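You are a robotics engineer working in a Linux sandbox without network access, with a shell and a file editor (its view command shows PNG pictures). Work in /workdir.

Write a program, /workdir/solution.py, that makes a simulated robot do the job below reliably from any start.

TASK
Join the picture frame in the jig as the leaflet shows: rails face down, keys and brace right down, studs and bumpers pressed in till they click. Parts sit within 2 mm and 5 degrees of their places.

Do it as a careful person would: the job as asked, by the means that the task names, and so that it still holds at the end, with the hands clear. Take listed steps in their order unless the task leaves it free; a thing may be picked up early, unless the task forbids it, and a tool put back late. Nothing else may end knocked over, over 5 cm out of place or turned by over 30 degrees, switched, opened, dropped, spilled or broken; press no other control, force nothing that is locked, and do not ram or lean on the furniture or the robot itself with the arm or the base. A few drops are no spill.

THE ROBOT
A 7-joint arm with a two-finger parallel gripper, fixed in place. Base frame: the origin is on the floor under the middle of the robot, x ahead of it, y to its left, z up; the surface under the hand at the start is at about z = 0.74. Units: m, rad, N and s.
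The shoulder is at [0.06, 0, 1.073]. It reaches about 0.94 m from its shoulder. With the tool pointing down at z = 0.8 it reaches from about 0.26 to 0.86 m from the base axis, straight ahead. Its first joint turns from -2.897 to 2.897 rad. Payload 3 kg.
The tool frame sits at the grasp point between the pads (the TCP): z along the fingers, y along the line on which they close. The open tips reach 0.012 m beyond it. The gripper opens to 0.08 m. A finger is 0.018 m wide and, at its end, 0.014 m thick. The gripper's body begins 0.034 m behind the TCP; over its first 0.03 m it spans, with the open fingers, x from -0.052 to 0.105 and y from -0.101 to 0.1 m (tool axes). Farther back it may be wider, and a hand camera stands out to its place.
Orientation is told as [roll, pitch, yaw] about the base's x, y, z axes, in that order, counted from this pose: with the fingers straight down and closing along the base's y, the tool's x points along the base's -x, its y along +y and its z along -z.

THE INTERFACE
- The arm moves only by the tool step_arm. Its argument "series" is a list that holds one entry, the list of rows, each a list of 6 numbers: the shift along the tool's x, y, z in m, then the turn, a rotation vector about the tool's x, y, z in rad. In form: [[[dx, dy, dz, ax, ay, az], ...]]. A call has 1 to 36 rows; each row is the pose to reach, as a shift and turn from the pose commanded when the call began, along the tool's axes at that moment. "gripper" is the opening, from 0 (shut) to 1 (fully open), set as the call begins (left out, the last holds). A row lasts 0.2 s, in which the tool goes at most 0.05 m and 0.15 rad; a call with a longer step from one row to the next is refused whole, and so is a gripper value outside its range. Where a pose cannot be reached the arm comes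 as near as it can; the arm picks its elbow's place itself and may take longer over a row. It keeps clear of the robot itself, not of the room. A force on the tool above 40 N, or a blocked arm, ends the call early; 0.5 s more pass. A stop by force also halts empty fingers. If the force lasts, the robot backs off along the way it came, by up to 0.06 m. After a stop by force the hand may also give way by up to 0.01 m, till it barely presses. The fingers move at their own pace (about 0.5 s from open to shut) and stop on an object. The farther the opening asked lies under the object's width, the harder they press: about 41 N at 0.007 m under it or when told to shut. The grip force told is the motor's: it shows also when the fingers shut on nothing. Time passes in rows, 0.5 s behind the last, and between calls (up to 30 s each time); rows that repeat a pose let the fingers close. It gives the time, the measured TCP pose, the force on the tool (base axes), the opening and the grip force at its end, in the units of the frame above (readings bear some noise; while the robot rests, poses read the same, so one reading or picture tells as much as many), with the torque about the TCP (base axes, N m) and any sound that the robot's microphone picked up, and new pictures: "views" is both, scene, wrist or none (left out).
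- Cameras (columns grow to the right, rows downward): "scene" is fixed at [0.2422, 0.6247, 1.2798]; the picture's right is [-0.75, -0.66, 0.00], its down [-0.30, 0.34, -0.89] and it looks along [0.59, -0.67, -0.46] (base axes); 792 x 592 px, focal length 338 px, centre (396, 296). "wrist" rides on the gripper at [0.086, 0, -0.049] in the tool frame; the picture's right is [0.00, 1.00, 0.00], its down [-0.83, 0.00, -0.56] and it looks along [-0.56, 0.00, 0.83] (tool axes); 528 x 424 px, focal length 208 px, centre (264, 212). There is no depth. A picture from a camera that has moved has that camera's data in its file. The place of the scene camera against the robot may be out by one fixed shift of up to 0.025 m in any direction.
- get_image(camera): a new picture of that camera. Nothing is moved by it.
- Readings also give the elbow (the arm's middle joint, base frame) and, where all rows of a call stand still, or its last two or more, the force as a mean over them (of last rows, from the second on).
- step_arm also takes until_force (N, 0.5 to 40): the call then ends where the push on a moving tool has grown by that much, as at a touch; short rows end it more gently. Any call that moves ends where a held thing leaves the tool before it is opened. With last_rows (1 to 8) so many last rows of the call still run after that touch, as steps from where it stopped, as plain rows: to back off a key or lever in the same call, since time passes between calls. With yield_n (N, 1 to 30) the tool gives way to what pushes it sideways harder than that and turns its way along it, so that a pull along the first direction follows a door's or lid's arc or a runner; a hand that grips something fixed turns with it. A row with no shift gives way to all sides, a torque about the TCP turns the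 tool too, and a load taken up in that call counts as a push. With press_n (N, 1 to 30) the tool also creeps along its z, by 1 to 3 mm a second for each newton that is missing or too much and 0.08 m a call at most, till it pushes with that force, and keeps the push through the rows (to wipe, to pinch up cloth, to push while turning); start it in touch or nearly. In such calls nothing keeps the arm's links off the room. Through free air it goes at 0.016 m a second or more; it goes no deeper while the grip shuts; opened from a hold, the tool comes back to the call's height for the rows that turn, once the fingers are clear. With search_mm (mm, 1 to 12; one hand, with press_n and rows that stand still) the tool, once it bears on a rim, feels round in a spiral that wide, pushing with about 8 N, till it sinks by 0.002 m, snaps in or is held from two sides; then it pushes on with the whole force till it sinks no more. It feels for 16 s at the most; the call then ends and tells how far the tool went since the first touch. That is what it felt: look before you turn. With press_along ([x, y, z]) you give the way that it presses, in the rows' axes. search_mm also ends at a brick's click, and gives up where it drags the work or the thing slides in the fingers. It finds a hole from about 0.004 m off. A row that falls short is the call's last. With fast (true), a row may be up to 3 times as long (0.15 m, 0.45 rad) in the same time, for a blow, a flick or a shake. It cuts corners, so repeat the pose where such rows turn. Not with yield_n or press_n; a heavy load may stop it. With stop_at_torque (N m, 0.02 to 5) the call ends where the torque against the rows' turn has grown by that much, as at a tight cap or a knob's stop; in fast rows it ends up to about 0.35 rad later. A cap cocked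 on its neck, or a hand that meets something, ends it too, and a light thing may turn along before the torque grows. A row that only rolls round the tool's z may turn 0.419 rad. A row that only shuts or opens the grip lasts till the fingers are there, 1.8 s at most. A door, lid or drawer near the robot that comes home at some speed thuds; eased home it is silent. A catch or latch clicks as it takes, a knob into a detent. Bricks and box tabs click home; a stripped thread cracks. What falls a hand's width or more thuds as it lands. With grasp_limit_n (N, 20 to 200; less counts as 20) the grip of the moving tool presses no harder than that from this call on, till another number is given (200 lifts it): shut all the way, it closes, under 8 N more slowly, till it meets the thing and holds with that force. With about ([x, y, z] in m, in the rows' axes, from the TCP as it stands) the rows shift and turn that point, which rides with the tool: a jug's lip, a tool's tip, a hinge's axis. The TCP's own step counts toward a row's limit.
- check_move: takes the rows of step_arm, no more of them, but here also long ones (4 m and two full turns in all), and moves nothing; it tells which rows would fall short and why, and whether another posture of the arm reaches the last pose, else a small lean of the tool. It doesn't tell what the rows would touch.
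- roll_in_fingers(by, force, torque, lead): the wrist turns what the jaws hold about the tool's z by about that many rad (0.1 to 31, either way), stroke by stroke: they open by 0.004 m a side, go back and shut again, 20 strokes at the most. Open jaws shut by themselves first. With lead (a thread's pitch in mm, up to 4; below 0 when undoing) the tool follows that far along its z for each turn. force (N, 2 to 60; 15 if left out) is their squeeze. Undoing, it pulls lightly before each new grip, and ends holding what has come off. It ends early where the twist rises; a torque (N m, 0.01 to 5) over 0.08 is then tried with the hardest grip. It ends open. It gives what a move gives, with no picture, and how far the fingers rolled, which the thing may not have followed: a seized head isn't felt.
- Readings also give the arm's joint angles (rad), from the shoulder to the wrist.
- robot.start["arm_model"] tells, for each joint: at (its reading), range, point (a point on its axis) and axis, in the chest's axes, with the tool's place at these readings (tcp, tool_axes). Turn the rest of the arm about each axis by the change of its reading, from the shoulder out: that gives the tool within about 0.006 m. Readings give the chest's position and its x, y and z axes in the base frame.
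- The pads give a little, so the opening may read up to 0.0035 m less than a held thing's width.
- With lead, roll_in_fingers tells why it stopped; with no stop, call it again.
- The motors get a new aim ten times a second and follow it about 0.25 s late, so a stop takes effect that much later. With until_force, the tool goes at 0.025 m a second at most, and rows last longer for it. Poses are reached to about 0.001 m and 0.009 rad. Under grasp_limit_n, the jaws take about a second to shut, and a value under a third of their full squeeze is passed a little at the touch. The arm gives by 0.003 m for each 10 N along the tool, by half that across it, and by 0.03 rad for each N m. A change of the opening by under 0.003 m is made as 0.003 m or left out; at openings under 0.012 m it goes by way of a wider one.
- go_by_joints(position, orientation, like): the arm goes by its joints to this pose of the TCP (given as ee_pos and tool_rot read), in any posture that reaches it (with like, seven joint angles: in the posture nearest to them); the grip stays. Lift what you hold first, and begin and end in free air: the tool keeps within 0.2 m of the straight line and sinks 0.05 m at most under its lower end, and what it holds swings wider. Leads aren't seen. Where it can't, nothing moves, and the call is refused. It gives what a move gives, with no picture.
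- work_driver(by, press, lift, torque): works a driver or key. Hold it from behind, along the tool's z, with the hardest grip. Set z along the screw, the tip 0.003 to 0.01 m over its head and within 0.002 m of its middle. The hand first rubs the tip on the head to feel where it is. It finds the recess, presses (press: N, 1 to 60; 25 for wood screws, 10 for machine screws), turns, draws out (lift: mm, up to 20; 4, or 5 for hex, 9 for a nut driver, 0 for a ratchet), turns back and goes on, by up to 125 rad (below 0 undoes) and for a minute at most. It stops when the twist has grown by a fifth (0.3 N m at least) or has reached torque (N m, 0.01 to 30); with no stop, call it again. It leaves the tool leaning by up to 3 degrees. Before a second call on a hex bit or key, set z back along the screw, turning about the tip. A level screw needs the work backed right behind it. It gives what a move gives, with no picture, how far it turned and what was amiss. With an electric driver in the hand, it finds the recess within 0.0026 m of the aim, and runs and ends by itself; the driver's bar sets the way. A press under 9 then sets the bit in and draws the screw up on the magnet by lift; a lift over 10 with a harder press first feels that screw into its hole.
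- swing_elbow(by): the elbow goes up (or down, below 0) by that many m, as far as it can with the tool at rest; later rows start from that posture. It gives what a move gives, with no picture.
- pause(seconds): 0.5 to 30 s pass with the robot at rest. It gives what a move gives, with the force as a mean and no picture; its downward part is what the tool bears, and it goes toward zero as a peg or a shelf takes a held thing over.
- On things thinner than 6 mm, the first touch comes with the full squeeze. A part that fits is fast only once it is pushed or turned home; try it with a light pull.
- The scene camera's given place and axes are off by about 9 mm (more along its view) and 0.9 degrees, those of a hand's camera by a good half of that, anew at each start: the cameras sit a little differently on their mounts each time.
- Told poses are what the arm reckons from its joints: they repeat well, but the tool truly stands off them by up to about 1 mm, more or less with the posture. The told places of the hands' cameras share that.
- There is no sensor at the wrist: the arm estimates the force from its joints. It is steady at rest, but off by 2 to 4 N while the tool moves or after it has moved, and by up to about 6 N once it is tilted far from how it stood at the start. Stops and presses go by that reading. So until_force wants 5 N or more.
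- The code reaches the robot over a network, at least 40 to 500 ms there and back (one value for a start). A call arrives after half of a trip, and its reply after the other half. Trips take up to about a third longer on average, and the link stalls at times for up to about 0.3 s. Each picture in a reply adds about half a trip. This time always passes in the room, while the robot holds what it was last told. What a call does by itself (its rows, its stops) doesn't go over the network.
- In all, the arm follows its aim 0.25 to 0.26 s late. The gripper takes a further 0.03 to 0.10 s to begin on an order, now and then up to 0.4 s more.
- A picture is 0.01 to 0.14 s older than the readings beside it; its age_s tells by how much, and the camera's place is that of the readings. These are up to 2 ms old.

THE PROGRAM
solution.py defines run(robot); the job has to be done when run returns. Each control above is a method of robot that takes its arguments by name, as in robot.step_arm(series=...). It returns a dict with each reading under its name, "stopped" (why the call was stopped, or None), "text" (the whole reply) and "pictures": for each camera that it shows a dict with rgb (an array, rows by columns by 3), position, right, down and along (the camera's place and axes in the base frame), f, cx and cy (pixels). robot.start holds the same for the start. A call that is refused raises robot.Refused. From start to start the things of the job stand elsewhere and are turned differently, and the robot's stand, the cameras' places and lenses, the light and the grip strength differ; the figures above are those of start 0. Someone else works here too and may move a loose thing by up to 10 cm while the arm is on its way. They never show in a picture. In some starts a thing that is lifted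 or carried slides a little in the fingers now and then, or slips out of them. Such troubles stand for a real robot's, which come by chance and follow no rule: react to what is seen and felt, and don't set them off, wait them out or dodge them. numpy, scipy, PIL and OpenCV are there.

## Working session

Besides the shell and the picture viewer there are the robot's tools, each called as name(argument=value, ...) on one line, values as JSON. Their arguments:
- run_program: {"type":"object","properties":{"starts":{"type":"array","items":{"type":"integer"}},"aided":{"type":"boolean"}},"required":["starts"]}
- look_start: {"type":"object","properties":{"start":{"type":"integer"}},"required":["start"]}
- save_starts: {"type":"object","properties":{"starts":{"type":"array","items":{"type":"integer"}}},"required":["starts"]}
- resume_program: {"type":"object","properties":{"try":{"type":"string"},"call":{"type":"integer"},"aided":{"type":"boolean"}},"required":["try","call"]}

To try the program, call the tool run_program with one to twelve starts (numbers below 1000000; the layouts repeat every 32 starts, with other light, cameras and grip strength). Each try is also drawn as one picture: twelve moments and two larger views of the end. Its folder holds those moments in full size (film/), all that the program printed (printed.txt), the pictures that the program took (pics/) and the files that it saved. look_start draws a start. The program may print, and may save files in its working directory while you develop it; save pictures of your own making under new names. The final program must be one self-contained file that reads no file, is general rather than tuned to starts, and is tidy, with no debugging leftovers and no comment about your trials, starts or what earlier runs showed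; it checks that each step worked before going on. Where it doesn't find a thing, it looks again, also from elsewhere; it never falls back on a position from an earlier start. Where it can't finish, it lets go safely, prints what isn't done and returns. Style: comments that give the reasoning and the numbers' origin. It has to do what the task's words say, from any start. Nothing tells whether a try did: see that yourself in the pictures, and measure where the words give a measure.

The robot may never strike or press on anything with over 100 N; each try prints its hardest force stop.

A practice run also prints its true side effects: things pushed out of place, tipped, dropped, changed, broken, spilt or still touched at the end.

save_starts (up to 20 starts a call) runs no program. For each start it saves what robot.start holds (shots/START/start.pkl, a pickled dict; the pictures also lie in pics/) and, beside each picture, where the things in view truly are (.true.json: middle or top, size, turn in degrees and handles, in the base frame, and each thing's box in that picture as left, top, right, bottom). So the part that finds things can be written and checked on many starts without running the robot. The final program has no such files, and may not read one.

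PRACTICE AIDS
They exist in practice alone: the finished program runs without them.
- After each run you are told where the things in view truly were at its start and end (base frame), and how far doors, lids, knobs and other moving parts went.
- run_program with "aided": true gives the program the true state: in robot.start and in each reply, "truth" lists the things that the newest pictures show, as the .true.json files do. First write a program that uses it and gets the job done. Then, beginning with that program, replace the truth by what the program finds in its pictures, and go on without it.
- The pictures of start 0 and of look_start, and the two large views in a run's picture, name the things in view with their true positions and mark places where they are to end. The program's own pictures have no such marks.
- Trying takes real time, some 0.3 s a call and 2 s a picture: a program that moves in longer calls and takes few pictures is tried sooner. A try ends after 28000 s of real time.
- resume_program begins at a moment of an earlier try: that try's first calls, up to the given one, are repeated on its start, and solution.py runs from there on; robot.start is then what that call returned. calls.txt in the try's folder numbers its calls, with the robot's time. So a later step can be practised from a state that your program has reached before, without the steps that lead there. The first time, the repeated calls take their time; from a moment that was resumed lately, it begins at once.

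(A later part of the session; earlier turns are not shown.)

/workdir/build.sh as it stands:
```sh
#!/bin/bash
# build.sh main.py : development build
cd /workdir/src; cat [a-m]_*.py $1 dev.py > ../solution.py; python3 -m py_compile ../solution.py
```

```bash
cd /workdir && cat src/g_*.py
```

```text
# ---------------------------------------------------------------- the job

# Camera places (x, y) from which the board and the table around it are seen.
SURVEY = [(300, 40), (300, -150), (200, -260), (-200, -260), (-330, -140), (-330, 20)]
WIDE_SURVEY = [(0, -40), (450, -60), (450, -260), (0, -330), (-480, -260), (-480, -40), (170, 60), (-170, 60)]
TRIES = 14          # for each seat; turning a part over takes two or three


class Job:
    def __init__(self, robot):
        self.arm = Arm(robot)
        self.jig, self.seats, self.loose = Part("jig", np.eye(4), fixed=True), all_seats(), []
        self.lost_at = None     # where a part was last known to be
        self.taken_at = None    # the tool's pose as it closed on the held part
        self.taken_for = None   # the seat that the held part is meant for
        self.blocked = []       # holds on the way to which the fingers met something

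    # ------------------------------------------------------------ moving about

    def seated(self):
        return [seat.part for seat in self.seats if seat.part]

    def things(self, but=None):
        return [part for part in [self.jig] + self.seated() + self.loose if part is not but]

    def outline(self, opening):
        """Points over the hand and what it holds, in the tool's frame."""
        arm = self.arm
        finger = FINGER[::3] + (0, max(arm.opening, opening or 0) / 2, 0)
        load = [apply(arm.load[1], arm.load[0].points)] if arm.load else []
        return np.vstack([HAND_BODY, finger, finger * (1, -1, 1)] + load)

    def go(self, goal, opening=None, **options):
        """Up, across and down, no higher than it takes to pass over everything, so that a part
        that slips has little way to fall."""
        arm, relief, points = self.arm, Relief(self.things()), self.outline(opening)
        here = arm.tool
        # A long way also clears whatever may have been put on the board unseen.
        floor = 28 if apart(here, goal) > 25 else TABLE_Z
        for height in range(int(min(here[2, 3], goal[2, 3])), 240, 6):
            ends = [raised(T, max(height - T[2, 3], 0)) for T in (here, goal)]
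            sweep = np.vstack([apply(T, points) for T in ends[:1] + arm.line(*ends, 8.0, 0.06)])
            if sweep[:, 2].min() > floor and relief.clears(sweep, 5, 5) and not near_leaflet(sweep, 0):
                break
        way = [T for T, end in zip(ends, (here, goal)) if T[2, 3] > end[2, 3] + 1]
        # A move that begins under load ends off by as much as the arm gave, so it is repeated.
        for goals in (way + [goal], [goal]):
            arrived = arm.move(*goals, opening=opening, **options)
            self.check_load()
            if not arrived:
                break
            if np.linalg.norm((arm.tool - goal)[:3, 3]) < 4:
                return
        raise Mishap(f"the arm fell short ({arm.stopped})")

    def look_down(self, point, height, yaw, opening=None):
        """A view from `height` above a point, or from as much higher as the hand needs."""
        arm, relief = self.arm, Relief(self.things())
        # What is out of reach is seen aslant, and then has to lie between the fingers.
        for yaw in (yaw, arm.bearing(point)):
            x, y = point[:2] - 8 * np.array([np.cos(yaw), np.sin(yaw)])
            tool = arm.camera_at(x, y, point[2] + height, yaw)
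            if apart(tool @ arm.mount, pose(x, y)) < 0.6 * height:
                break
        points = apply(tool, self.outline(opening))
        self.go(raised(tool, max(np.max(relief.height(points, 5) + 6 - points[:, 2]), 0)), opening, look=True)
        return arm.view()

    def feel(self, goal, force, step=2.0):
        """Goes slowly toward a pose till the push grows by `force`.  Returns how far above it
        the tool has stopped."""
        self.arm.move(goal, step=step, until_force=force)
        self.check_load()
        return self.arm.tool[2, 3] - goal[2, 3]

    def check_load(self):
        arm = self.arm
        if arm.load and ("left the tool" in arm.stopped or arm.opening < 4):
            self.lost_at, arm.load = apply(arm.tool @ arm.load[1], arm.load[0].middle), None
            raise Mishap("the part slipped out of the fingers")

    def rise(self):
        """Goes up clear of everything, empty-handed, and sets the elbow right."""
        arm = self.arm
        if arm.tool[2, 3] < 70:
            arm.move(raised(arm.tool, 80 - arm.tool[2, 3]))
        x, y = arm.tool[:2, 3]
        if arm.elbow_astray():
            self.go(hand(np.clip(x, -300, 300), np.clip(y, -60, 0), 150, arm.bearing((x, y))))
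            arm.raise_elbow()

    # ------------------------------------------------------------ finding

    def missing(self):
        names = [seat.name for seat in self.seats if not seat.part]
        for part in self.loose:
            if part.name in names:
                names.remove(part.name)
        return names

    def look_round(self, places):
        views = []
        for x, y in places:
            self.go(self.arm.camera_at(x, y, 270, PI / 2, 0.25), 80, look=True)
            views.append(self.arm.view())
        return views

    def survey(self, views, fallen=True):
        self.loose += find_parts(views, self.missing(), self.things(), fallen)

    def get_bearings(self):
        """Finds the jig, the board and the parts."""
        arm = self.arm
        # A right fit explains nine tenths of the edges; one that sits on wrong edges, about half.
        for least in (0.85, 0.8, 0.75, 0.7):
            find_jig(arm)
            arm.raise_elbow()
            if calibrate(arm, least):
                break
        else:
            raise Stuck("the jig's corners are not to be made out")
        save_state(self)  #D
        views = self.look_round(SURVEY)
        board = find_board(views)
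        # The board's far edges are good to some 7 mm only, so a small difference means nothing.
        if np.hypot(*board[:2, 3]) < 14 and abs(heading(board)) < 0.035:
            self.survey(views, fallen=False)
        else:
            arm.base = inv(board) @ arm.base
            self.shift_jig(inv(board))
            save_state(self)  #D

    def shift_jig(self, T):
        change = T @ inv(self.jig.pose)
        for thing in [self.jig] + self.seats + self.seated():
            thing.pose = change @ thing.pose

    def check_jig(self, view):
        """The jig is loose too: if its corners are not where they were, it is looked for."""
        T, found = fit_jig(self.jig.pose, view, self.seated())
        if found is None or (found > 0.5 and apart(T, self.jig.pose) < 2.6):
            return
        for shift in (0, 100, -100):
            view = self.look_down(self.jig.middle + (shift, -80, 0), 240, PI / 2)
            score, T = match_corners(view, (-350, -300, 350, 300), 0, 2.0)
            T, found = fit_jig(T, view, self.seated())
            if score > 0.3 and found and found > 0.5:
                if apart(T, self.jig.pose) < 1.5 and abs(heading(inv(T) @ self.jig.pose)) < 0.012:
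                    return
                self.shift_jig(T)
                raise Mishap("the jig has moved")
        raise Stuck("the jig is no longer to be seen")

    def find(self, seat):
        """The loose parts for a seat, the nearest first.  One that got lost is looked for at once, as it
        may lie in the way: first round where it was, then everywhere."""
        def parts():
            return [part for part in self.loose if part.name == seat.name]

        if self.lost_at is not None:
            (x, y, _), self.lost_at = self.lost_at, None
            # Its like nearby, known only from afar, would be taken for it; they are found anew too.
            self.loose = [part for part in self.loose if part.seen_close or part not in parts()
                          or np.hypot(*(part.middle[:2] - (x, y))) > 120]
            views = self.look_round([(x, min(y, 60) - 70), (x + 30, min(y, 60) + 20)])
            # The bars around may have been knocked aside.
            for bar in self.loose:
                if bar.shape.long and np.hypot(*(bar.middle[:2] - (x, y))) < 180:
                    seen = locate_bar([bar.name], *bar.middle[:2], heading(bar.pose), views,
                                      Relief([self.jig]), 14, bar.pose)
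                    note("refresh", bar.name, bar.middle, seen.middle, seen.score)  #D
                    bar.pose = seen.pose if seen.score > 0.55 else bar.pose
            self.survey(views)
            if not parts() and np.hypot(*(seat.spot[:2] - (x, y))) < 30 and seat.tries % 3:
                # Stuck halfway into its seat, a part shows only in a close look.
                self.loose.append(Part(seat.name, raised(seat.pose, 8)))
        if not parts():
            # It may have been mistaken for another part, now and then even in a close look.
            self.loose = [part for part in self.loose if part.seen_close and seat.tries % 3]
            self.survey(self.look_round(SURVEY))
        if not parts():
            self.survey(self.look_round(WIDE_SURVEY))
        if not parts():
            raise Mishap(f"no {seat.name} is to be seen")
        return sorted(parts(), key=lambda part: apart(part.pose, seat.pose))

    def relocate(self, part, views, reach):
        """Corrects a loose part's pose from close views; one that is gone is forgotten."""
        x, y, _ = part.middle
        relief = Relief([thing for thing in self.things(part) if thing.shape.long])
        # Parts that look alike from afar are told apart now.
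        alike = next((names for names in (LONG_RAILS, ("key", "stud")) if part.name in names), [part.name])
        names = [name for name in alike if any(seat.name == name and not seat.part for seat in self.seats)]
        if part.shape.long:
            seen = locate_bar(names, x, y, heading(part.pose), views, relief, reach, part.pose)
        else:
            seen = locate_small(names, x, y, views, relief, reach)
        note("relocate", part.name, part.middle, "->", seen.name, seen.middle, np.degrees(heading(seen.pose)), "up %.3f" % seen.pose[2, 2], seen.score)  #D
        if seen.score < (0.3 if seen.name == "stud" else 0.42):
            self.loose.remove(part)
            self.lost_at = part.middle
            raise Mishap(f"the {part.name} is not where it was")
        name = part.name
        for other in self.loose:
            if other.name == seen.name != name and name in LONG_RAILS:
                other.name, other.shape = name, part.shape
        vars(part).update(vars(seen), seen_close=True)
        # Two parts in one place are one part that was found twice.
        self.loose = [other for other in self.loose if other is part or not overlap(part, other)]
        if seen.name != name:
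            raise Mishap(f"what looked like a {name} is a {seen.name}")

    # ------------------------------------------------------------ taking and holding

    def choose_hold(self, part, seat):
        """The best hold on a part, or None, and whether it leads straight to the seat."""
        planner = Planner(self.arm, self.things(part), self.blocked)
        hold = planner.direct(part, seat)
        direct = hold is not None
        if not direct and not planner.topples(part):
            hold = planner.indirect(part)
        if hold: note("hold", part.name, "direct" if direct else "indirect", twist(hold.held)[:3], "yaw", np.degrees(self.arm.wrist_yaw(hold.tool)), "tilt", np.degrees(np.arcsin(hold.tool[2, 0])), "open", hold.opening, "cost", hold.cost)  #D
        return hold, direct

    def drag_free(self, part):
        """Draws a part that can't be taken where it lies away from its neighbours."""
        arm, plan = self.arm, Planner(self.arm, self.things(part)).drag(part)
        if plan:
            tool, shift = plan
            note("drag", part.name, tool[:3, 3], shift)  #D
            self.go(raised(tool, 15), 0)
            if self.feel(raised(tool, -4), 5, 1.5) > 0.5:
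                # The rubber tips grip better than the board does.
                steps = np.linspace(0, 1, int(np.linalg.norm(shift) / 3) + 2)
                arm.run([pose(*s * shift) @ arm.tool for s in steps], press_n=6, until_force=15)
            arm.move(raised(arm.tool, 30), step=10)
        self.blocked, self.lost_at = [], part.middle
        self.loose.remove(part)
        if not plan:
            # What seems to be in the way may not be there, so the whole spot is looked at afresh.
            self.loose = [other for other in self.loose if np.linalg.norm(other.middle - part.middle) > 60]
            raise Mishap(f"there is no room or reach for taking the {part.name}")

    def take(self, parts, seat):
        """Picks up one of some parts, or sets one free.  Returns whether the hand now holds a
        part that can go straight to the seat."""
        arm = self.arm
        for part in parts:
            if hold := self.choose_hold(part, seat)[0]:
                break
        else:
            part = parts[seat.tries % len(parts)]
        top = np.r_[part.middle[:2], apply(part.pose, part.shape.vertices)[:, 2].max()]
        # Long parts are seen from higher up and from over their end, to get them in whole.
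        yaw, long = yaw_of(hold.tool) if hold else arm.bearing(top), part.shape.long
        back = (part.shape.high[0] - 22) * long * np.array([np.cos(yaw), np.sin(yaw), 0])
        views = [self.look_down(top - back, 150 if long else 95, yaw, 80)]
        self.relocate(part, views, 8)
        hold = self.choose_hold(part, seat)[0]
        if hold is None:
            self.drag_free(part)
            return False
        # The last look is from right over the hold.
        self.go(raised(hold.tool, 30), look=True)
        self.relocate(part, views + [arm.view()], 3)
        hold, direct = self.choose_hold(part, seat)
        if hold is None:
            self.drag_free(part)
            return False
        above = raised(hold.tool, top[2] + 6 + tip_drop(0.6) - hold.tool[2, 3])
        arm.move(arm.tool, opening=hold.opening)
        self.go(above, rest=1)
        if self.feel(hold.tool, 8, 2.5) > 2.5:
            self.blocked.append(hold.tool)
            arm.move(above)
            raise Mishap(f"the fingers met something beside the {part.name}")
        arm.move(arm.tool, opening=0, rest=3)
        note("grip", arm.opening, hold.width, arm.reply["gripper_force"], twist(inv(hold.tool) @ arm.tool))  #D
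        if not (-4.5 < arm.opening - hold.width < 2 if hold.sure else 9 < arm.opening < hold.width + 2):
            self.let_go(hold.opening)
            raise Mishap(f"the fingers missed the {part.name}")
        # Closing has centred and squared the part; the rest follows from the hand's true pose.
        off = twist(inv(arm.tool) @ hold.tool) * (1, 0, 1, 0, 1, 0)
        arm.load, self.taken_at, self.taken_for = (part.shape, untwist(off) @ hold.held), arm.tool, seat
        self.loose.remove(part)
        arm.move(raised(arm.tool, 12), step=6, look=direct)
        self.check_load()
        if direct:
            self.check_hold(part.name, arm.view())
        return direct

    def let_go(self, opening):
        arm = self.arm
        arm.load = None
        arm.move(arm.tool, opening=opening, rest=3)
        arm.move(raised(arm.tool, 25), step=10)

    def check_hold(self, name, view):
        """Sees whether the held part has slid between the pads, and if so where it is now."""
        shape, held = self.arm.load
        T, score = locate_held(name, held, view)
        change = twist(pose(z=-5) @ T @ inv(held) @ pose(z=5))  #D
        note("in hand", name, score, change[:3], np.degrees(change[3:]), true_hold(self.arm, name))  #D
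        self.arm.load = shape, T

    def lay_down(self):
        """Lays the held part on free board, so that it can be taken afresh."""
        arm, held, seat = self.arm, self.arm.load[1], self.taken_for
        stop = Planner(arm, self.things()).rest_stop(seat.name, held, arm.opening, seat, arm.tool[:2, 3])
        tool, laid = stop or (self.taken_at, self.taken_at @ held)
        note("lay down", seat.name, stop is not None, tool[:3, 3], np.degrees(arm.wrist_yaw(tool)), np.degrees(np.arcsin(tool[2, 0])))  #D
        self.go(raised(tool, 12))
        self.feel(raised(tool, -0.3), 6, 1.5)
        self.let_go(arm.opening + (14 if stop else 6))
        self.loose.append(Part(seat.name, laid))

    # ------------------------------------------------------------ fitting

    def orient(self, seat):
        """Chooses among the ways in which a symmetric part can go into its seat."""
        arm, (shape, held) = self.arm, self.arm.load
        # A part that sits deeper in the fingers than planned is let go a little higher.
        way = Planner(arm, self.things()).delivery(seat.name, held, arm.opening + 1, raised(seat.entry, 2.2))
        if way is None:
            raise Mishap(f"held so, the {seat.name} can't be brought to its place")
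        arm.load = shape, held @ inv(way[1])

    def aim(self, target, proud):
        """The tool's pose that brings the held part `proud` mm over a place."""
        return raised(target, proud) @ inv(self.arm.load[1])

    def hover(self, target, proud):
        """Brings the held part exactly over a place.  The joints stick within a millimetre of
        their aim, so the move is repeated with what is left of the error."""
        arm, goal, corners = self.arm, self.aim(target, proud), self.arm.load[0].vertices
        self.go(raised(goal, 6))
        for lift in (2.5, 0, 0, 0, 0):
            arm.move(raised(goal, lift), step=2, rest=1)
            self.check_load()
            error = apply(arm.tool @ arm.load[1], corners) - apply(target, corners)
            note("  hover", lift, np.hypot(*error.T[:2]).max())  #D
            if not lift and np.hypot(*error.T[:2]).max() < 0.35:
                break

    def measure_rails(self, view, near):
        """Corrects the poses of the seated rails from their edges near a point."""
        self.check_jig(view)
        for seat in self.seats[:4]:
            shape, T = seat.part.shape, seat.part.pose
            close = np.linalg.norm(apply(T, shape.points) - near, axis=1) < 45
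            # Two mitres meet in one line, which tells nothing of either.
            x, y = np.abs(shape.points[:, 0]), shape.points[:, 1]
            close &= np.abs(x + y + 13.5 - shape.high[0]) > 0.5
            # The wider search is for a rail that has been pushed about in the jig.
            T, found, count = max((fit_edges(shape, T, [view], (0.8, 0.8, 0.02, 1e-4, 1e-4, 0.003), reaches, select=close)
                                   for reaches in ((3, 2, 1.5), (7, 4, 2, 1.5))), key=lambda fit: round(fit[1], 1))
            if count > 8:
                note("  rail", seat.name, twist(inv(seat.pose) @ T)[:2], 1e3 * twist(inv(seat.pose) @ T)[5], found, count)  #D
            if count > 8 and found > 0.5:
                seat.part.pose = T
            elif count > 15 and found < 0.3:
                raise Mishap(f"the {seat.name} is not to be made out in the jig")

    def place_of(self, seat):
        """A seat as it truly lies, from the rails that form it."""
        if seat.name == "brace":
            near, far = (apply(rail.part.pose, (0, 7, 0)) for rail in self.seats[:2])
            return flat(*(near + far)[:2] / 2, FRAME_Z, np.arctan2(*(far - near)[1::-1]))
        rails = [rail for rail in self.seats[:4] if np.min(np.linalg.norm(
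            apply(rail.pose, rail.part.shape.points)[:, :2] - seat.pose[:2, 3], axis=1)) < 8]
        moved = [twist(inv(seat.pose) @ rail.part.pose @ inv(rail.pose) @ seat.pose) for rail in rails]
        note("  place", *[m[:2] for m in moved])  #D
        return seat.pose @ untwist(np.mean(moved, 0) * (1, 1, 0, 0, 0, 1))

    def fit_rail(self, seat):
        arm = self.arm
        self.go(self.aim(seat.pose, 27), look=True)
        self.check_hold(seat.name, arm.view())
        self.check_jig(arm.view())
        # A short rail comes down outside its place, clear of the mitres, to just over the jig's
        # corners.  Sliding inward, its mitres then set the long rails right.
        outside = seat.pose @ pose(y=-4 if seat.name == "short rail" else 0)
        self.go(self.aim(outside, 27), rest=1)
        if self.feel(self.aim(outside, 11.5), 8) < 2:
            self.feel(self.aim(seat.pose, 11.5), 10, 1.0)
            self.feel(self.aim(seat.pose, -1.5), 10, 1.5)
        note("rail at", twist(inv(seat.pose) @ arm.tool @ arm.load[1]), arm.reply["contact_force"])  #D
        if (arm.tool @ arm.load[1])[2, 3] > FRAME_Z + seat.proud:
            raise Mishap(f"the {seat.name} caught on its way down")
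        self.let_go(arm.opening + 8)

    def search_in(self, entry):
        """Lowers a small part into its hole, feeling round for it if need be.  Returns how far
        above `entry` the tool has stayed."""
        arm = self.arm
        if self.feel(entry, 7, 1.0) > 1.5:
            arm.run([arm.tool] * 3, press_n=8, search_mm=3, press_along=(-arm.tool[2, :3]).tolist())
            self.check_load()
            note("searched", arm.tool[2, 3] - entry[2, 3], (arm.tool - entry)[:2, 3], arm.stopped[:40])  #D
        return arm.tool[2, 3] - entry[2, 3]

    def ease_in(self, entry):
        """The same for the brace, which has to enter two pockets at once.

        The pads keep it level against some 0.25 N m only.  The 8 N of the robot's own search
        would tip one end in and wedge it, so it is rubbed round with half of that.
        """
        arm, count = self.arm, np.arange(97)
        push = float(np.clip(arm.reply["contact_force"][2] + 3.5, 2, 8))
        # A spiral out to 2.5 mm whose turns lie 0.5 mm apart, less than the play in the pockets.
        spiral = 0.25 * np.sqrt(count) * np.exp(3.2j * np.sqrt(count))
        left = self.feel(entry, 5, 1.0)
        for first in range(0, 96, 12):
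            # On top of the rails it is 12 mm above `entry`.
            if left < 8:
                break
            steps = spiral[first + 1:first + 13] - spiral[first]
            arm.run([pose(step.real, step.imag) @ arm.tool for step in steps], press_n=push,
                    press_along=(-arm.tool[2, :3]).tolist())
            self.check_load()
            left = arm.tool[2, 3] - entry[2, 3]
            note("searched", left, (arm.tool - entry)[:2, 3])  #D
        return self.feel(raised(arm.tool, -left), 7, 1.0) if 1.5 < left < 8 else left

    def fit_inlay(self, seat):
        """Sets a key, the brace, a stud or a bumper well into its place and lets it go."""
        arm, depth = self.arm, 9 if SHAPES[seat.name].round else 14
        if seat.name == "brace":
            self.go(self.aim(seat.pose, depth + 12), look=True)
            view = arm.view()
        else:
            view = self.look_down(seat.spot, 85, yaw_of(self.aim(seat.pose, 0)))
            self.measure_rails(view, seat.spot)
            if seat.tries > 1 and sits(seat, view):
                seat.in_doubt = True
                raise Mishap(f"there is a {seat.name} in that place already")
        self.check_hold(seat.name, view)
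        target = self.place_of(seat)
        self.hover(target, depth + 1.5)
        entry = self.aim(target, seat.proud)
        if seat.name != "brace":
            tips = entry[2, 3] - tip_drop(np.arcsin(entry[2, 0]))
            entry = raised(entry, np.clip(FRAME_Z + 1 - tips, 0, 2.2))
        left = self.ease_in(entry) if seat.name == "brace" else self.search_in(entry)
        note("left", seat.name, left, twist(inv(entry) @ arm.tool)[:2], true_hold(self.arm, seat.name))  #D
        if left > 1.5:
            arm.move(raised(arm.tool, 20), step=5, look=True)
            self.check_load()
            self.check_hold(seat.name, arm.view())
            raise Mishap(f"the {seat.name} did not find its way in")
        self.let_go(arm.opening + 6)

    def press(self, seat):
        """Presses a part home with the shut fingertips, a stud or bumper till it clicks.
        Returns whether it is down."""
        arm, clicks = self.arm, SHAPES[seat.name].round
        tool = hand(*seat.spot[:2], seat.pose[2, 3] + TIP, heading(self.jig.pose) + PI / 2)
        self.go(raised(tool, seat.proud + 11), 0)
        height = self.feel(raised(tool, -3), 6, 1.5) - 3
        note("touch", height)  #D
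        # Higher up lies something that is not in its place; lower down the place is empty.
        if not -2.2 < height < seat.proud + 4:
            return False
        # Pressing straight down, the arm also pushes away from its base with a third of the force,
        # which would shift the rails in the jig and twist the keys.  A lean of 10 degrees cancels that.
        bearing = arm.bearing(seat.spot)
        along = -np.array([0.18 * np.cos(bearing), 0.18 * np.sin(bearing), 0.984]) @ tool[:3, :3]
        # The told height is good to half a millimetre: a harder press is for what is surely proud.
        for force in (24, 30, 30) if clicks else (15, 30):
            if not arm.clicked if clicks else height > (0.3 if force < 20 else 0.7):
                arm.run([arm.tool] * 10, press_n=force, press_along=along.tolist())
                height = arm.tool[2, 3] - tool[2, 3]
                note("pressed", force, height, arm.reply["contact_force"], arm.clicked)  #D
        arm.move(raised(arm.tool, 30), step=6)
        return height < (1.6 if clicks and arm.clicked else 1)

    def look_at_seat(self, seat):
        return self.look_down(seat.spot, 100, heading(self.jig.pose) + PI / 2, 80)

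    def fill(self, seat):
        """One try at getting a part into its seat."""
        arm = self.arm
        again, seat.in_doubt = seat.in_doubt and sits(seat, self.look_at_seat(seat)), False
        if not again:
            parts = self.find(seat)
            if seat.name == "brace":
                for spot in apply(seat.pose, [(-65, 0, 0), (65, 0, 0)]):
                    self.measure_rails(self.look_down(spot, 85, heading(seat.pose), 80), spot)
            if not self.take(parts, seat):
                return
            self.orient(seat)
            arm.clicked = False
            (self.fit_rail if "rail" in seat.name else self.fit_inlay)(seat)
        seat.part, spot = Part(seat.name, seat.pose, fixed=True), seat.spot
        try:
            down, view = self.press(seat), self.look_at_seat(seat)
            self.check_jig(view)
            if not (sits(seat, view) and down):
                raise Mishap(f"the {seat.name} does not sit right")
        except Mishap:
            seat.part, seat.in_doubt, self.lost_at = None, not again, spot
            raise
        self.lost_at, self.blocked = None, []

    def inspect(self):
        """Looks over the whole frame, and closely at what seems amiss.  A seat whose part has
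        gone counts as empty again."""
        views = [self.look_down(apply(self.jig.pose, (x, -65, FRAME_Z)), 150,
                                heading(self.jig.pose) + PI / 2, 80) for x in (-55, 55)]
        self.check_jig(views[1])
        for seat in self.seats:
            if seat.part and not sits(seat, views[int(apply(inv(self.jig.pose), seat.spot)[0] > 0)]):
                if not sits(seat, self.look_at_seat(seat)):
                    seat.part, self.lost_at = None, seat.spot
                    raise Mishap(f"the {seat.name} is no longer in its place")

    def work(self):
        arm = self.arm
        if not resumed(self):  #D
            self.get_bearings()
        for _ in range(80):
            seat = next((seat for seat in self.seats if not seat.part), None)
            try:
                checkpoint(self)  #D
                if seat:
                    seat.tries += 1
                    if seat.tries > TRIES:
                        raise Stuck(f"the {seat.name} would not go in")
                if arm.load:
                    self.lay_down()
                self.rise()
                # Repeated trouble may come from a part that was fitted before.
                if not seat or seat.tries % 4 == 0:
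                    self.inspect()
                if not seat:
                    return
                self.fill(seat)
            # A fit that breaks down on a poor picture is also mended by another look.
            except (Mishap, ValueError, cv2.error) as mishap:
                note("MISHAP", mishap, "" if isinstance(mishap, Mishap) else _tb.format_exc())  #D
                print(f"Trying again: {mishap}.")
        raise Stuck("too much has gone wrong")

    def withdraw(self):
        """Sets down what is held and takes the hand away."""
        arm = self.arm
        if arm.load:
            self.go(raised(self.taken_at, 12))
            self.feel(self.taken_at, 6)
            self.let_go(arm.opening + 6)
        arm.move(raised(arm.tool, max(150 - arm.tool[2, 3], 1)))


def run(robot):
    job = Job(robot)
    try:
        job.work()
    except (Stuck, Mishap) as trouble:
        print(f"Giving up: {trouble}.  Not done:", ", ".join(s.name for s in job.seats if not s.part))
    try:
        job.withdraw()
    except Mishap as mishap:
        print(f"The hand could not withdraw: {mishap}.")
```

```bash
cd /workdir && ./build.sh && cat summ.py drops.py
```

```text
"""compact digest of runs: summ.py PREFIX [-v]"""
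import sys, glob, re, numpy as np
for d in sorted(glob.glob(f'/workdir/runs/{sys.argv[1]}*'), key=lambda d: (d.split('/')[-1][:3], int(d.split('start')[1].split('_')[0]))):
    try: T = open(d + '/notes.txt').read().splitlines()
    except FileNotFoundError: continue
    out = []
    for l in T:
        w = l.split()
        if len(w) < 2: continue
        n, k = w[0], w[1]
        if k == 'plate': out.append('plate%s/%s' % (w[2], w[-1]))
        elif k == 'drag': out.append('DRAG')
        elif k == 'MISHAP': out.append('\n   ' + n + ' !' + ' '.join(w[2:])[:60] + '\n  ')
        elif k == 'left': out.append('%s%.0f' % (w[2][:2], float(w[3])))
        elif k == 'searched': out.append('(s%.0f %s)' % (float(w[2]), re.search(r'\[(.*?)\]', l).group(1)))
        elif k == 'rail' and w[2] == 'at':
            v = np.array(re.search(r'\[(.*?)\]', l).group(1).split(), float); out.append('r%.0f' % v[2])
        elif k == 'lay': out.append('lay')
        elif k == 'in':
            m = re.search(r'in hand \D+ (\S+) (\[.*?\]) (\[.*?\])(.*)', l); a = float(m[1])
            s = np.array(m[2][1:-1].split(), float); r = np.array(m[3][1:-1].split(), float)
            t = re.search(r'TRUE \[(.*?)\] tilt (\d+) vs (\d+)', l); off = False
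            if t:
                v = np.array(t[1].split(), float); off = np.hypot(v[0] - s[0], v[2] - s[2]) > 2.6
            if np.hypot(s[0], s[2]) > 1.6 or abs(r[1]) > 3 or off or a < 0.3:
                out.append('\n   %s %s %.2f x%.1f z%.1f t%.0f%s\n  ' % (n, w[3], a, s[0], s[2], r[1], ' true x%.1f z%.1f %s/%s' % (v[0], v[2], t[2], t[3]) if t else ''))
        elif k == 'board' and (np.hypot(*map(float, re.search(r'\[(.*?)\]', l).group(1).split())) > 5): out.append(l)
        elif k == 'SEATED':
            v = np.array(re.search(r'\[(.*?)\]', l).group(1).split(), float); s = float(w[-1])
            if (s < (.8 if w[2] == 'key' else .45) or np.hypot(*v[:2]) > 2.4) and s > 0.1: out.append('[%s %s off %.1f sc %.2f]' % (n, w[2], np.hypot(*v[:2]), s))
        elif k == 'pressed' and (int(w[2]) >= 30 or w[-1] == 'True'): out.append('P' + w[2] + w[-1][0])
        elif k == 'Traceback': out.append('CRASH')
        elif k == 'cpu': out.append('end' + n)
    print(d.split('/')[-1], re.sub(r'\n\s*\n', '\n', ' '.join(out)))
import sys,glob,re
for d in sorted(glob.glob(f'/workdir/runs/{sys.argv[1]}*')):
    out=[]
    for l in open(d+'/notes.txt'):
        w=l.split()
        if len(w)<2: continue
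        if w[1]=='DROPPED': out.append('\n  %s drop %s'%(w[0],w[2]))
        elif w[1]=='TRUTH': out.append('tilt'+w[-1])
        elif w[1]=='drag': out.append('%s DRAG%s'%(w[0],re.findall(r'\[.*?\]',l)[-1].replace('  ',' ')))
        elif w[1]=='lay': out.append('lay'+w[-7][0] if 0 else 'lay')
        elif w[1]=='MISHAP' and 'slipped' not in l: out.append('%s !%s'%(w[0],' '.join(w[3:])[:40]))
        elif w[1]=='plate': out.append(' '.join(w[1:]))
        elif w[1]=='pressed' or w[1]=='touch': out.append('t'+w[2]) if w[1]=='touch' else None
        elif w[1] in('Giving','Traceback','cpu'): out.append('\n  '+l[:100].strip())
        elif 'passed its' in l: out.append(w[0]+' FORCE')
    print(d.split('/')[-1],' '.join(out))
```

run_program(starts=[100,101,102,103,104,105,106,107])

```text
start 100: the program ran to its end; ended at 644 s after 322 calls; force stops 0; side effects: none; picture: runs/025_start100/film.png
truly, at the start (base frame, m): bottom rail middle [0.25, 0.775, 0.759], turned 45.0 degrees; plain rail middle [0.303, 0.722, 0.759], turned 45.0 degrees; short rail middle [0.399, 0.705, 0.759], turned -126.0 degrees; short rail middle [0.706, 0.39, 0.759], turned 45.0 degrees; dovetail key middle [0.725, 0.138, 0.768], turned -45.0 degrees; dovetail key middle [0.76, 0.173, 0.768], turned -45.0 degrees; dovetail key middle [0.795, 0.209, 0.768], turned -45.0 degrees; dovetail key middle [0.831, 0.244, 0.768], turned -45.0 degrees; pine brace middle [0.86, 0.317, 0.756], turned 78.0 degrees; hanging stud middle [0.573, 0.28, 0.757], turned 79.0 degrees; rubber bumper middle [0.26, 0.552, 0.759], turned -69.0 degrees; hanging stud middle [0.698, 0.177, 0.757], turned 115.0 degrees; rubber bumper middle [0.343, 0.465, 0.759], turned 28.0 degrees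; corner jig middle [0.52, 0.477, 0.759], turned -45.0 degrees; green work board middle [0.534, 0.491, 0.751], turned -45.0 degrees
truly, at the end (base frame, m): bottom rail middle [0.471, 0.429, 0.771], turned -45.0 degrees; plain rail middle [0.569, 0.527, 0.771], turned 135.0 degrees; short rail middle [0.45, 0.548, 0.771], turned -135.0 degrees; short rail middle [0.59, 0.407, 0.771], turned 45.0 degrees; dovetail key middle [0.542, 0.359, 0.775], turned 0.0 degrees; dovetail key middle [0.401, 0.499, 0.775], turned -90.0 degrees; dovetail key middle [0.499, 0.597, 0.775], turned 0.0 degrees; dovetail key middle [0.639, 0.456, 0.775], turned -90.0 degrees; pine brace middle [0.52, 0.478, 0.775], turned 135.0 degrees; hanging stud middle [0.448, 0.55, 0.786], turned 129.0 degrees; rubber bumper middle [0.514, 0.383, 0.784], turned -71.0 degrees; hanging stud middle [0.592, 0.405, 0.786], turned -11.0 degrees; rubber bumper middle [0.426, 0.471, 0.784], turned 29.0 degrees; corner jig middle [0.52, 0.477, 0.759], turned -45.0 degrees; green work board middle [0.534, 0.491, 0.751], turned -45.0 degrees; joining leaflet middle [0.725, 0.682, 0.873], turned -45.0 degrees
Trying again: the part slipped out of the fingers.

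start 101: the program ran to its end; ended at 700 s after 321 calls; force stops 0; side effects: none; picture: runs/025_start101/film.png
truly, at the start (base frame, m): bottom rail middle [0.226, 0.779, 0.759], turned 22.0 degrees; plain rail middle [0.303, 0.722, 0.759], turned 45.0 degrees; short rail middle [0.384, 0.697, 0.759], turned 45.0 degrees; short rail middle [0.706, 0.39, 0.759], turned 45.0 degrees; dovetail key middle [0.725, 0.138, 0.768], turned -45.0 degrees; dovetail key middle [0.76, 0.174, 0.768], turned -45.0 degrees; dovetail key middle [0.795, 0.209, 0.768], turned -45.0 degrees; dovetail key middle [0.831, 0.244, 0.768], turned -45.0 degrees; pine brace middle [0.779, 0.319, 0.756], turned 76.0 degrees; hanging stud middle [0.583, 0.236, 0.757], turned -107.0 degrees; rubber bumper middle [0.238, 0.586, 0.759], turned -168.0 degrees; hanging stud middle [0.629, 0.2, 0.757], turned -147.0 degrees; rubber bumper middle [0.237, 0.503, 0.75], turned 108.0 degrees; corner jig middle [0.52, 0.478, 0.759], turned -45.0 degrees; green work board middle [0.534, 0.492, 0.751], turned -45.0 degrees
truly, at the end (base frame, m): bottom rail middle [0.471, 0.429, 0.771], turned -45.0 degrees; plain rail middle [0.569, 0.527, 0.771], turned 135.0 degrees; short rail middle [0.45, 0.547, 0.771], turned -135.0 degrees; short rail middle [0.59, 0.407, 0.771], turned 45.0 degrees; dovetail key middle [0.541, 0.359, 0.775], turned 0.0 degrees; dovetail key middle [0.401, 0.499, 0.775], turned -90.0 degrees; dovetail key middle [0.499, 0.596, 0.775], turned 3.0 degrees; dovetail key middle [0.639, 0.456, 0.775], turned -92.0 degrees; pine brace middle [0.52, 0.477, 0.775], turned 135.0 degrees; hanging stud middle [0.448, 0.549, 0.786], turned 128.0 degrees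; rubber bumper middle [0.513, 0.383, 0.784], turned -151.0 degrees; hanging stud middle [0.592, 0.405, 0.786], turned -34.0 degrees; rubber bumper middle [0.426, 0.471, 0.784], turned 92.0 degrees; corner jig middle [0.52, 0.478, 0.759], turned -45.0 degrees; green work board middle [0.534, 0.492, 0.751], turned -45.0 degrees; joining leaflet middle [0.724, 0.682, 0.873], turned -45.0 degrees

start 102: the program ran to its end; ended at 729 s after 317 calls; force stops 0; side effects: none; picture: runs/025_start102/film.png
truly, at the start (base frame, m): bottom rail middle [0.635, 0.416, 0.759], turned 141.0 degrees; plain rail middle [0.625, 0.296, 0.759], turned 0.0 degrees; short rail middle [0.665, 0.221, 0.759], turned 0.0 degrees; short rail middle [0.698, -0.198, 0.759], turned 0.0 degrees; dovetail key middle [0.51, -0.415, 0.768], turned -90.0 degrees; dovetail key middle [0.56, -0.415, 0.768], turned -90.0 degrees; dovetail key middle [0.61, -0.415, 0.768], turned -90.0 degrees; dovetail key middle [0.66, -0.415, 0.768], turned -90.0 degrees; pine brace middle [0.756, -0.318, 0.756], turned 57.0 degrees; hanging stud middle [0.482, -0.233, 0.757], turned 168.0 degrees; rubber bumper middle [0.429, 0.229, 0.75], turned 23.0 degrees; hanging stud middle [0.531, -0.327, 0.757], turned 46.0 degrees; rubber bumper middle [0.515, 0.185, 0.764], turned -90.0 degrees; corner jig middle [0.605, -0.03, 0.759], turned -90.0 degrees; green work board middle [0.625, -0.03, 0.751], turned -90.0 degrees
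truly, at the end (base frame, m): bottom rail middle [0.536, -0.03, 0.771], turned -90.0 degrees; plain rail middle [0.674, -0.03, 0.771], turned 90.0 degrees; short rail middle [0.606, 0.069, 0.771], turned 180.0 degrees; short rail middle [0.605, -0.129, 0.771], turned 0.0 degrees; dovetail key middle [0.537, 0.069, 0.775], turned -136.0 degrees; dovetail key middle [0.536, -0.129, 0.775], turned -46.0 degrees; dovetail key middle [0.675, 0.069, 0.775], turned -47.0 degrees; dovetail key middle [0.675, -0.129, 0.775], turned -135.0 degrees; pine brace middle [0.605, -0.03, 0.775], turned -90.0 degrees; hanging stud middle [0.606, 0.072, 0.786], turned -27.0 degrees; rubber bumper middle [0.534, -0.092, 0.784], turned -22.0 degrees; hanging stud middle [0.605, -0.132, 0.786], turned -116.0 degrees; rubber bumper middle [0.534, 0.032, 0.784], turned -120.0 degrees; corner jig middle [0.605, -0.03, 0.759], turned -90.0 degrees; green work board middle [0.625, -0.03, 0.751], turned -90.0 degrees; joining leaflet middle [0.895, -0.03, 0.873], turned -90.0 degrees

start 103: the program ran to its end; ended at 652 s after 311 calls; force stops 0; side effects: none; picture: runs/025_start103/film.png
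truly, at the start (base frame, m): bottom rail middle [0.25, 0.775, 0.759], turned 45.0 degrees; plain rail middle [0.303, 0.722, 0.759], turned 45.0 degrees; short rail middle [0.397, 0.691, 0.759], turned -105.0 degrees; short rail middle [0.706, 0.39, 0.759], turned 45.0 degrees; dovetail key middle [0.725, 0.138, 0.768], turned -45.0 degrees; dovetail key middle [0.76, 0.173, 0.768], turned -45.0 degrees; dovetail key middle [0.795, 0.209, 0.768], turned -45.0 degrees; dovetail key middle [0.831, 0.244, 0.768], turned -45.0 degrees; pine brace middle [0.771, 0.325, 0.756], turned -45.0 degrees; hanging stud middle [0.556, 0.206, 0.752], turned -145.0 degrees; rubber bumper middle [0.232, 0.574, 0.759], turned 25.0 degrees; hanging stud middle [0.582, 0.161, 0.748], turned -172.0 degrees; rubber bumper middle [0.336, 0.472, 0.759], turned 19.0 degrees
truly, at the end (base frame, m): bottom rail middle [0.471, 0.429, 0.771], turned -45.0 degrees; plain rail middle [0.569, 0.526, 0.771], turned 135.0 degrees; short rail middle [0.45, 0.548, 0.771], turned -135.0 degrees; short rail middle [0.59, 0.408, 0.771], turned 45.0 degrees; dovetail key middle [0.401, 0.499, 0.775], turned -91.0 degrees; dovetail key middle [0.542, 0.359, 0.775], turned -1.0 degrees; dovetail key middle [0.499, 0.596, 0.775], turned 0.0 degrees; dovetail key middle [0.639, 0.456, 0.775], turned -90.0 degrees; pine brace middle [0.52, 0.478, 0.775], turned -45.0 degrees; hanging stud middle [0.448, 0.549, 0.786], turned 162.0 degrees; rubber bumper middle [0.513, 0.384, 0.784], turned 25.0 degrees; hanging stud middle [0.592, 0.406, 0.786], turned -53.0 degrees; rubber bumper middle [0.425, 0.471, 0.784], turned 20.0 degrees; corner jig middle [0.52, 0.477, 0.759], turned -45.0 degrees; green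 work board middle [0.534, 0.491, 0.751], turned -45.0 degrees; joining leaflet middle [0.725, 0.682, 0.873], turned -45.0 degrees
Trying again: the short rail is not where it was.

start 104: the program ran to its end; ended at 679 s after 324 calls; force stops 0; side effects: none; picture: runs/025_start104/film.png
truly, at the start (base frame, m): bottom rail middle [0.25, 0.775, 0.759], turned 45.0 degrees; plain rail middle [0.303, 0.722, 0.759], turned 45.0 degrees; short rail middle [0.385, 0.697, 0.759], turned 45.0 degrees; short rail middle [0.706, 0.39, 0.759], turned 45.0 degrees; dovetail key middle [0.725, 0.138, 0.768], turned -45.0 degrees; dovetail key middle [0.76, 0.173, 0.768], turned -45.0 degrees; dovetail key middle [0.795, 0.209, 0.768], turned -45.0 degrees; dovetail key middle [0.831, 0.244, 0.768], turned -45.0 degrees; pine brace middle [0.795, 0.305, 0.756], turned -45.0 degrees; hanging stud middle [0.527, 0.198, 0.748], turned -4.0 degrees; rubber bumper middle [0.269, 0.601, 0.764], turned -45.0 degrees; hanging stud middle [0.67, 0.14, 0.757], turned 41.0 degrees; rubber bumper middle [0.296, 0.527, 0.759], turned -87.0 degrees; corner jig middle [0.52, 0.477, 0.759], turned -45.0 degrees; green work board middle [0.534, 0.491, 0.751], turned -45.0 degrees
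truly, at the end (base frame, m): bottom rail middle [0.471, 0.428, 0.771], turned -45.0 degrees; plain rail middle [0.569, 0.526, 0.771], turned 135.0 degrees; short rail middle [0.45, 0.547, 0.771], turned -135.0 degrees; short rail middle [0.59, 0.407, 0.771], turned 45.0 degrees; dovetail key middle [0.401, 0.498, 0.775], turned -90.0 degrees; dovetail key middle [0.541, 0.358, 0.775], turned 0.0 degrees; dovetail key middle [0.499, 0.596, 0.775], turned 2.0 degrees; dovetail key middle [0.639, 0.456, 0.775], turned -91.0 degrees; pine brace middle [0.52, 0.477, 0.775], turned -45.0 degrees; hanging stud middle [0.448, 0.549, 0.786], turned 141.0 degrees; rubber bumper middle [0.513, 0.383, 0.784], turned -75.0 degrees; hanging stud middle [0.592, 0.405, 0.786], turned -54.0 degrees; rubber bumper middle [0.426, 0.47, 0.784], turned -102.0 degrees; corner jig middle [0.52, 0.477, 0.759], turned -45.0 degrees; green work board middle [0.534, 0.492, 0.751], turned -45.0 degrees; joining leaflet middle [0.725, 0.682, 0.873], turned -45.0 degrees
Trying again: the brace is not where it was.

start 105: the program ran to its end; ended at 618 s after 299 calls; force stops 0; side effects: none; picture: runs/025_start105/film.png
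truly, at the start (base frame, m): bottom rail middle [0.285, 0.74, 0.759], turned 45.0 degrees; plain rail middle [0.312, 0.666, 0.759], turned 51.0 degrees; short rail middle [0.422, 0.643, 0.759], turned -120.0 degrees; short rail middle [0.742, 0.355, 0.759], turned 45.0 degrees; dovetail key middle [0.76, 0.103, 0.768], turned -45.0 degrees; dovetail key middle [0.795, 0.138, 0.768], turned -45.0 degrees; dovetail key middle [0.831, 0.174, 0.768], turned -45.0 degrees; dovetail key middle [0.866, 0.209, 0.768], turned -45.0 degrees; pine brace middle [0.822, 0.286, 0.756], turned -1.0 degrees; hanging stud middle [0.6, 0.133, 0.748], turned -130.0 degrees; rubber bumper middle [0.22, 0.534, 0.75], turned -116.0 degrees; hanging stud middle [0.707, 0.177, 0.757], turned 69.0 degrees; rubber bumper middle [0.302, 0.482, 0.75], turned 180.0 degrees
truly, at the end (base frame, m): bottom rail middle [0.506, 0.393, 0.771], turned -45.0 degrees; plain rail middle [0.604, 0.491, 0.771], turned 135.0 degrees; short rail middle [0.485, 0.512, 0.771], turned -135.0 degrees; short rail middle [0.625, 0.372, 0.771], turned 45.0 degrees; dovetail key middle [0.436, 0.463, 0.775], turned -91.0 degrees; dovetail key middle [0.576, 0.323, 0.775], turned 2.0 degrees; dovetail key middle [0.534, 0.561, 0.775], turned 3.0 degrees; dovetail key middle [0.674, 0.421, 0.775], turned -92.0 degrees; pine brace middle [0.555, 0.442, 0.775], turned 135.0 degrees; hanging stud middle [0.483, 0.513, 0.786], turned 110.0 degrees; rubber bumper middle [0.548, 0.347, 0.784], turned -145.0 degrees; hanging stud middle [0.627, 0.37, 0.786], turned -51.0 degrees; rubber bumper middle [0.461, 0.435, 0.784], turned 163.0 degrees; corner jig middle [0.555, 0.442, 0.759], turned -45.0 degrees; green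 work board middle [0.569, 0.456, 0.751], turned -45.0 degrees; joining leaflet middle [0.76, 0.647, 0.873], turned -45.0 degrees

start 106: the program ran to its end; ended at 597 s after 289 calls; force stops 0; side effects: none; picture: runs/025_start106/film.png
truly, at the start (base frame, m): bottom rail middle [0.675, 0.321, 0.759], turned 0.0 degrees; plain rail middle [0.675, 0.246, 0.759], turned 0.0 degrees; short rail middle [0.715, 0.171, 0.759], turned 0.0 degrees; short rail middle [0.725, -0.274, 0.759], turned 0.0 degrees; dovetail key middle [0.56, -0.465, 0.768], turned -90.0 degrees; dovetail key middle [0.61, -0.465, 0.768], turned -90.0 degrees; dovetail key middle [0.66, -0.465, 0.768], turned -90.0 degrees; dovetail key middle [0.71, -0.465, 0.768], turned -90.0 degrees; pine brace middle [0.763, -0.414, 0.756], turned -179.0 degrees; hanging stud middle [0.519, -0.321, 0.757], turned 48.0 degrees; rubber bumper middle [0.565, 0.185, 0.764], turned -90.0 degrees; hanging stud middle [0.569, -0.391, 0.757], turned -101.0 degrees; rubber bumper middle [0.485, 0.153, 0.75], turned 135.0 degrees
truly, at the end (base frame, m): bottom rail middle [0.586, -0.08, 0.771], turned -90.0 degrees; plain rail middle [0.725, -0.08, 0.771], turned 90.0 degrees; short rail middle [0.655, 0.019, 0.771], turned 180.0 degrees; short rail middle [0.655, -0.179, 0.771], turned 0.0 degrees; dovetail key middle [0.586, -0.179, 0.775], turned -44.0 degrees; dovetail key middle [0.586, 0.019, 0.775], turned -137.0 degrees; dovetail key middle [0.724, 0.018, 0.775], turned -44.0 degrees; dovetail key middle [0.724, -0.179, 0.775], turned 45.0 degrees; pine brace middle [0.655, -0.08, 0.775], turned 90.0 degrees; hanging stud middle [0.655, 0.021, 0.786], turned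 67.0 degrees; rubber bumper middle [0.583, -0.142, 0.784], turned -120.0 degrees; hanging stud middle [0.655, -0.182, 0.786], turned -72.0 degrees; rubber bumper middle [0.583, -0.018, 0.784], turned 119.0 degrees; corner jig middle [0.655, -0.08, 0.759], turned -90.0 degrees; green work board middle [0.675, -0.08, 0.751], turned -90.0 degrees; joining leaflet middle [0.948, -0.078, 0.873], turned -89.0 degrees

start 107: the program ran to its end; ended at 638 s after 313 calls; force stops 0; side effects: none; picture: runs/025_start107/film.png
truly, at the start (base frame, m): bottom rail middle [0.677, 0.403, 0.759], turned -168.0 degrees; plain rail middle [0.675, 0.296, 0.759], turned 0.0 degrees; short rail middle [0.703, 0.202, 0.759], turned 169.0 degrees; short rail middle [0.725, -0.224, 0.759], turned 0.0 degrees; dovetail key middle [0.56, -0.415, 0.768], turned -90.0 degrees; dovetail key middle [0.61, -0.415, 0.768], turned -90.0 degrees; dovetail key middle [0.66, -0.415, 0.768], turned -90.0 degrees; dovetail key middle [0.71, -0.415, 0.768], turned -90.0 degrees; pine brace middle [0.725, -0.315, 0.756], turned -90.0 degrees; hanging stud middle [0.48, -0.191, 0.748], turned -163.0 degrees; rubber bumper middle [0.565, 0.235, 0.764], turned -90.0 degrees; hanging stud middle [0.53, -0.283, 0.757], turned 177.0 degrees; rubber bumper middle [0.53, 0.175, 0.758], turned -86.0 degrees
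truly, at the end (base frame, m): bottom rail middle [0.586, -0.03, 0.771], turned -90.0 degrees; plain rail middle [0.724, -0.03, 0.771], turned 90.0 degrees; short rail middle [0.655, 0.069, 0.771], turned 180.0 degrees; short rail middle [0.655, -0.129, 0.771], turned 0.0 degrees; dovetail key middle [0.586, 0.069, 0.775], turned -135.0 degrees; dovetail key middle [0.586, -0.129, 0.775], turned -45.0 degrees; dovetail key middle [0.724, 0.069, 0.775], turned -43.0 degrees; dovetail key middle [0.724, -0.129, 0.775], turned -134.0 degrees; pine brace middle [0.655, -0.03, 0.775], turned -90.0 degrees; hanging stud middle [0.655, 0.072, 0.786], turned 52.0 degrees; rubber bumper middle [0.583, -0.092, 0.784], turned -135.0 degrees; hanging stud middle [0.655, -0.132, 0.786], turned -81.0 degrees; rubber bumper middle [0.584, 0.032, 0.784], turned 146.0 degrees; corner jig middle [0.655, -0.03, 0.759], turned -90.0 degrees; green work board middle [0.675, -0.03, 0.751], turned -90.0 degrees; joining leaflet middle [0.949, -0.029, 0.873], turned -90.0 degrees
Trying again: the key is not where it was.
```

```bash
cd /workdir && python3 summ.py 025; ls runs/025_start100
```

```text
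025_start100 plate0.37/749.80 r0 r-0 r-0 r-0 ke0 
   #119 key 0.76 x-0.0 z1.9 t1
   ke-0 ke0 ke-0 
   #178 !the part slipped out of the fingers
   (s-1 -0.26 -0.33) br-1 lay st0 P24T lay (s-4  0.41 -2.21) st-4 P24T bu0 P24T bu-0 P24T end#322
025_start101 plate0.47/749.60 r1 r-0 r1 r0 ke-0 (s-1 -0.87 -1.28) ke-1 ke1 (s-1 -1.09 -1.57) ke-1 (s11 -0.27 -0.94) (s9 -0.49  0.54) (s7 0.7  0.33) br1 lay st-0 P24T lay (s-5  0.81 -1.88) st-5 P24T 
   #283 bumper 0.28 x0.0 z-0.0 t0
   bu-0 P24T bu0 P24T end#321
025_start102 plate0.70/750.10 r0 r-0 r0 r0 ke0 ke1 ke0 ke0 (s4 -0.2  -0.75) br0 lay st1 P24T lay st0 P24T bu-0 P24T bu-0 P24T end#317
025_start103 plate0.51/750.19 r-0 r0 
   #56 !the short rail is not where it was
   r-0 r-0 ke1 ke0 ke-0 ke0 br1 lay st-0 P24T lay st-0 P24T 
   #274 bumper 0.27 x0.0 z0.0 t-0
   bu0 P24T bu-0 P24T end#311
025_start104 plate-0.02/749.09 r0 r-0 r0 r-0 ke0 ke-1 (s-2 -0.45 -2.11) ke-2 ke1 
   #180 !the brace is not where it was
   DRAG br-0 lay st0 P24T lay st0 P24T 
   #289 bumper 0.20 x0.0 z0.0 t0
   bu0 P24T 
   #308 bumper 0.25 x-0.0 z-0.7 t0
   bu1 P24T end#324
025_start105 plate-0.15/749.81 r0 r0 r-0 r0 ke0 ke0 ke-0 ke1 br0 lay (s-3  0.55 -1.32) st-3 P24T lay st0 P24T bu-1 P24T bu-1 P24T end#299
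025_start106 plate0.97/750.26 r0 
   #45 plain 0.71 x-0.0 z1.9 t-3
   r0 r0 r0 ke-0 ke0 ke-0 ke-0 br1 lay st0 P24T st1 P24T 
   #256 bumper 0.24 x0.0 z0.0 t-0
   bu-0 P24T 
   #274 bumper 0.22 x-0.0 z-0.0 t0
   bu-0 P24T end#289
025_start107 plate0.64/749.84 r-0 r0 r-0 r-0 ke0 ke-0 
   #132 !the key is not where it was
   [#143 key off 0.0 sc 0.31] ke0 ke-0 br-1 lay st-0 P24T lay st0 P24T bu0 P24T bu0 P24T end#313
calls.txt
ck.pkl
film
film.png
log.pkl
notes.txt
pics
printed.txt
solution.py
state.pkl
```

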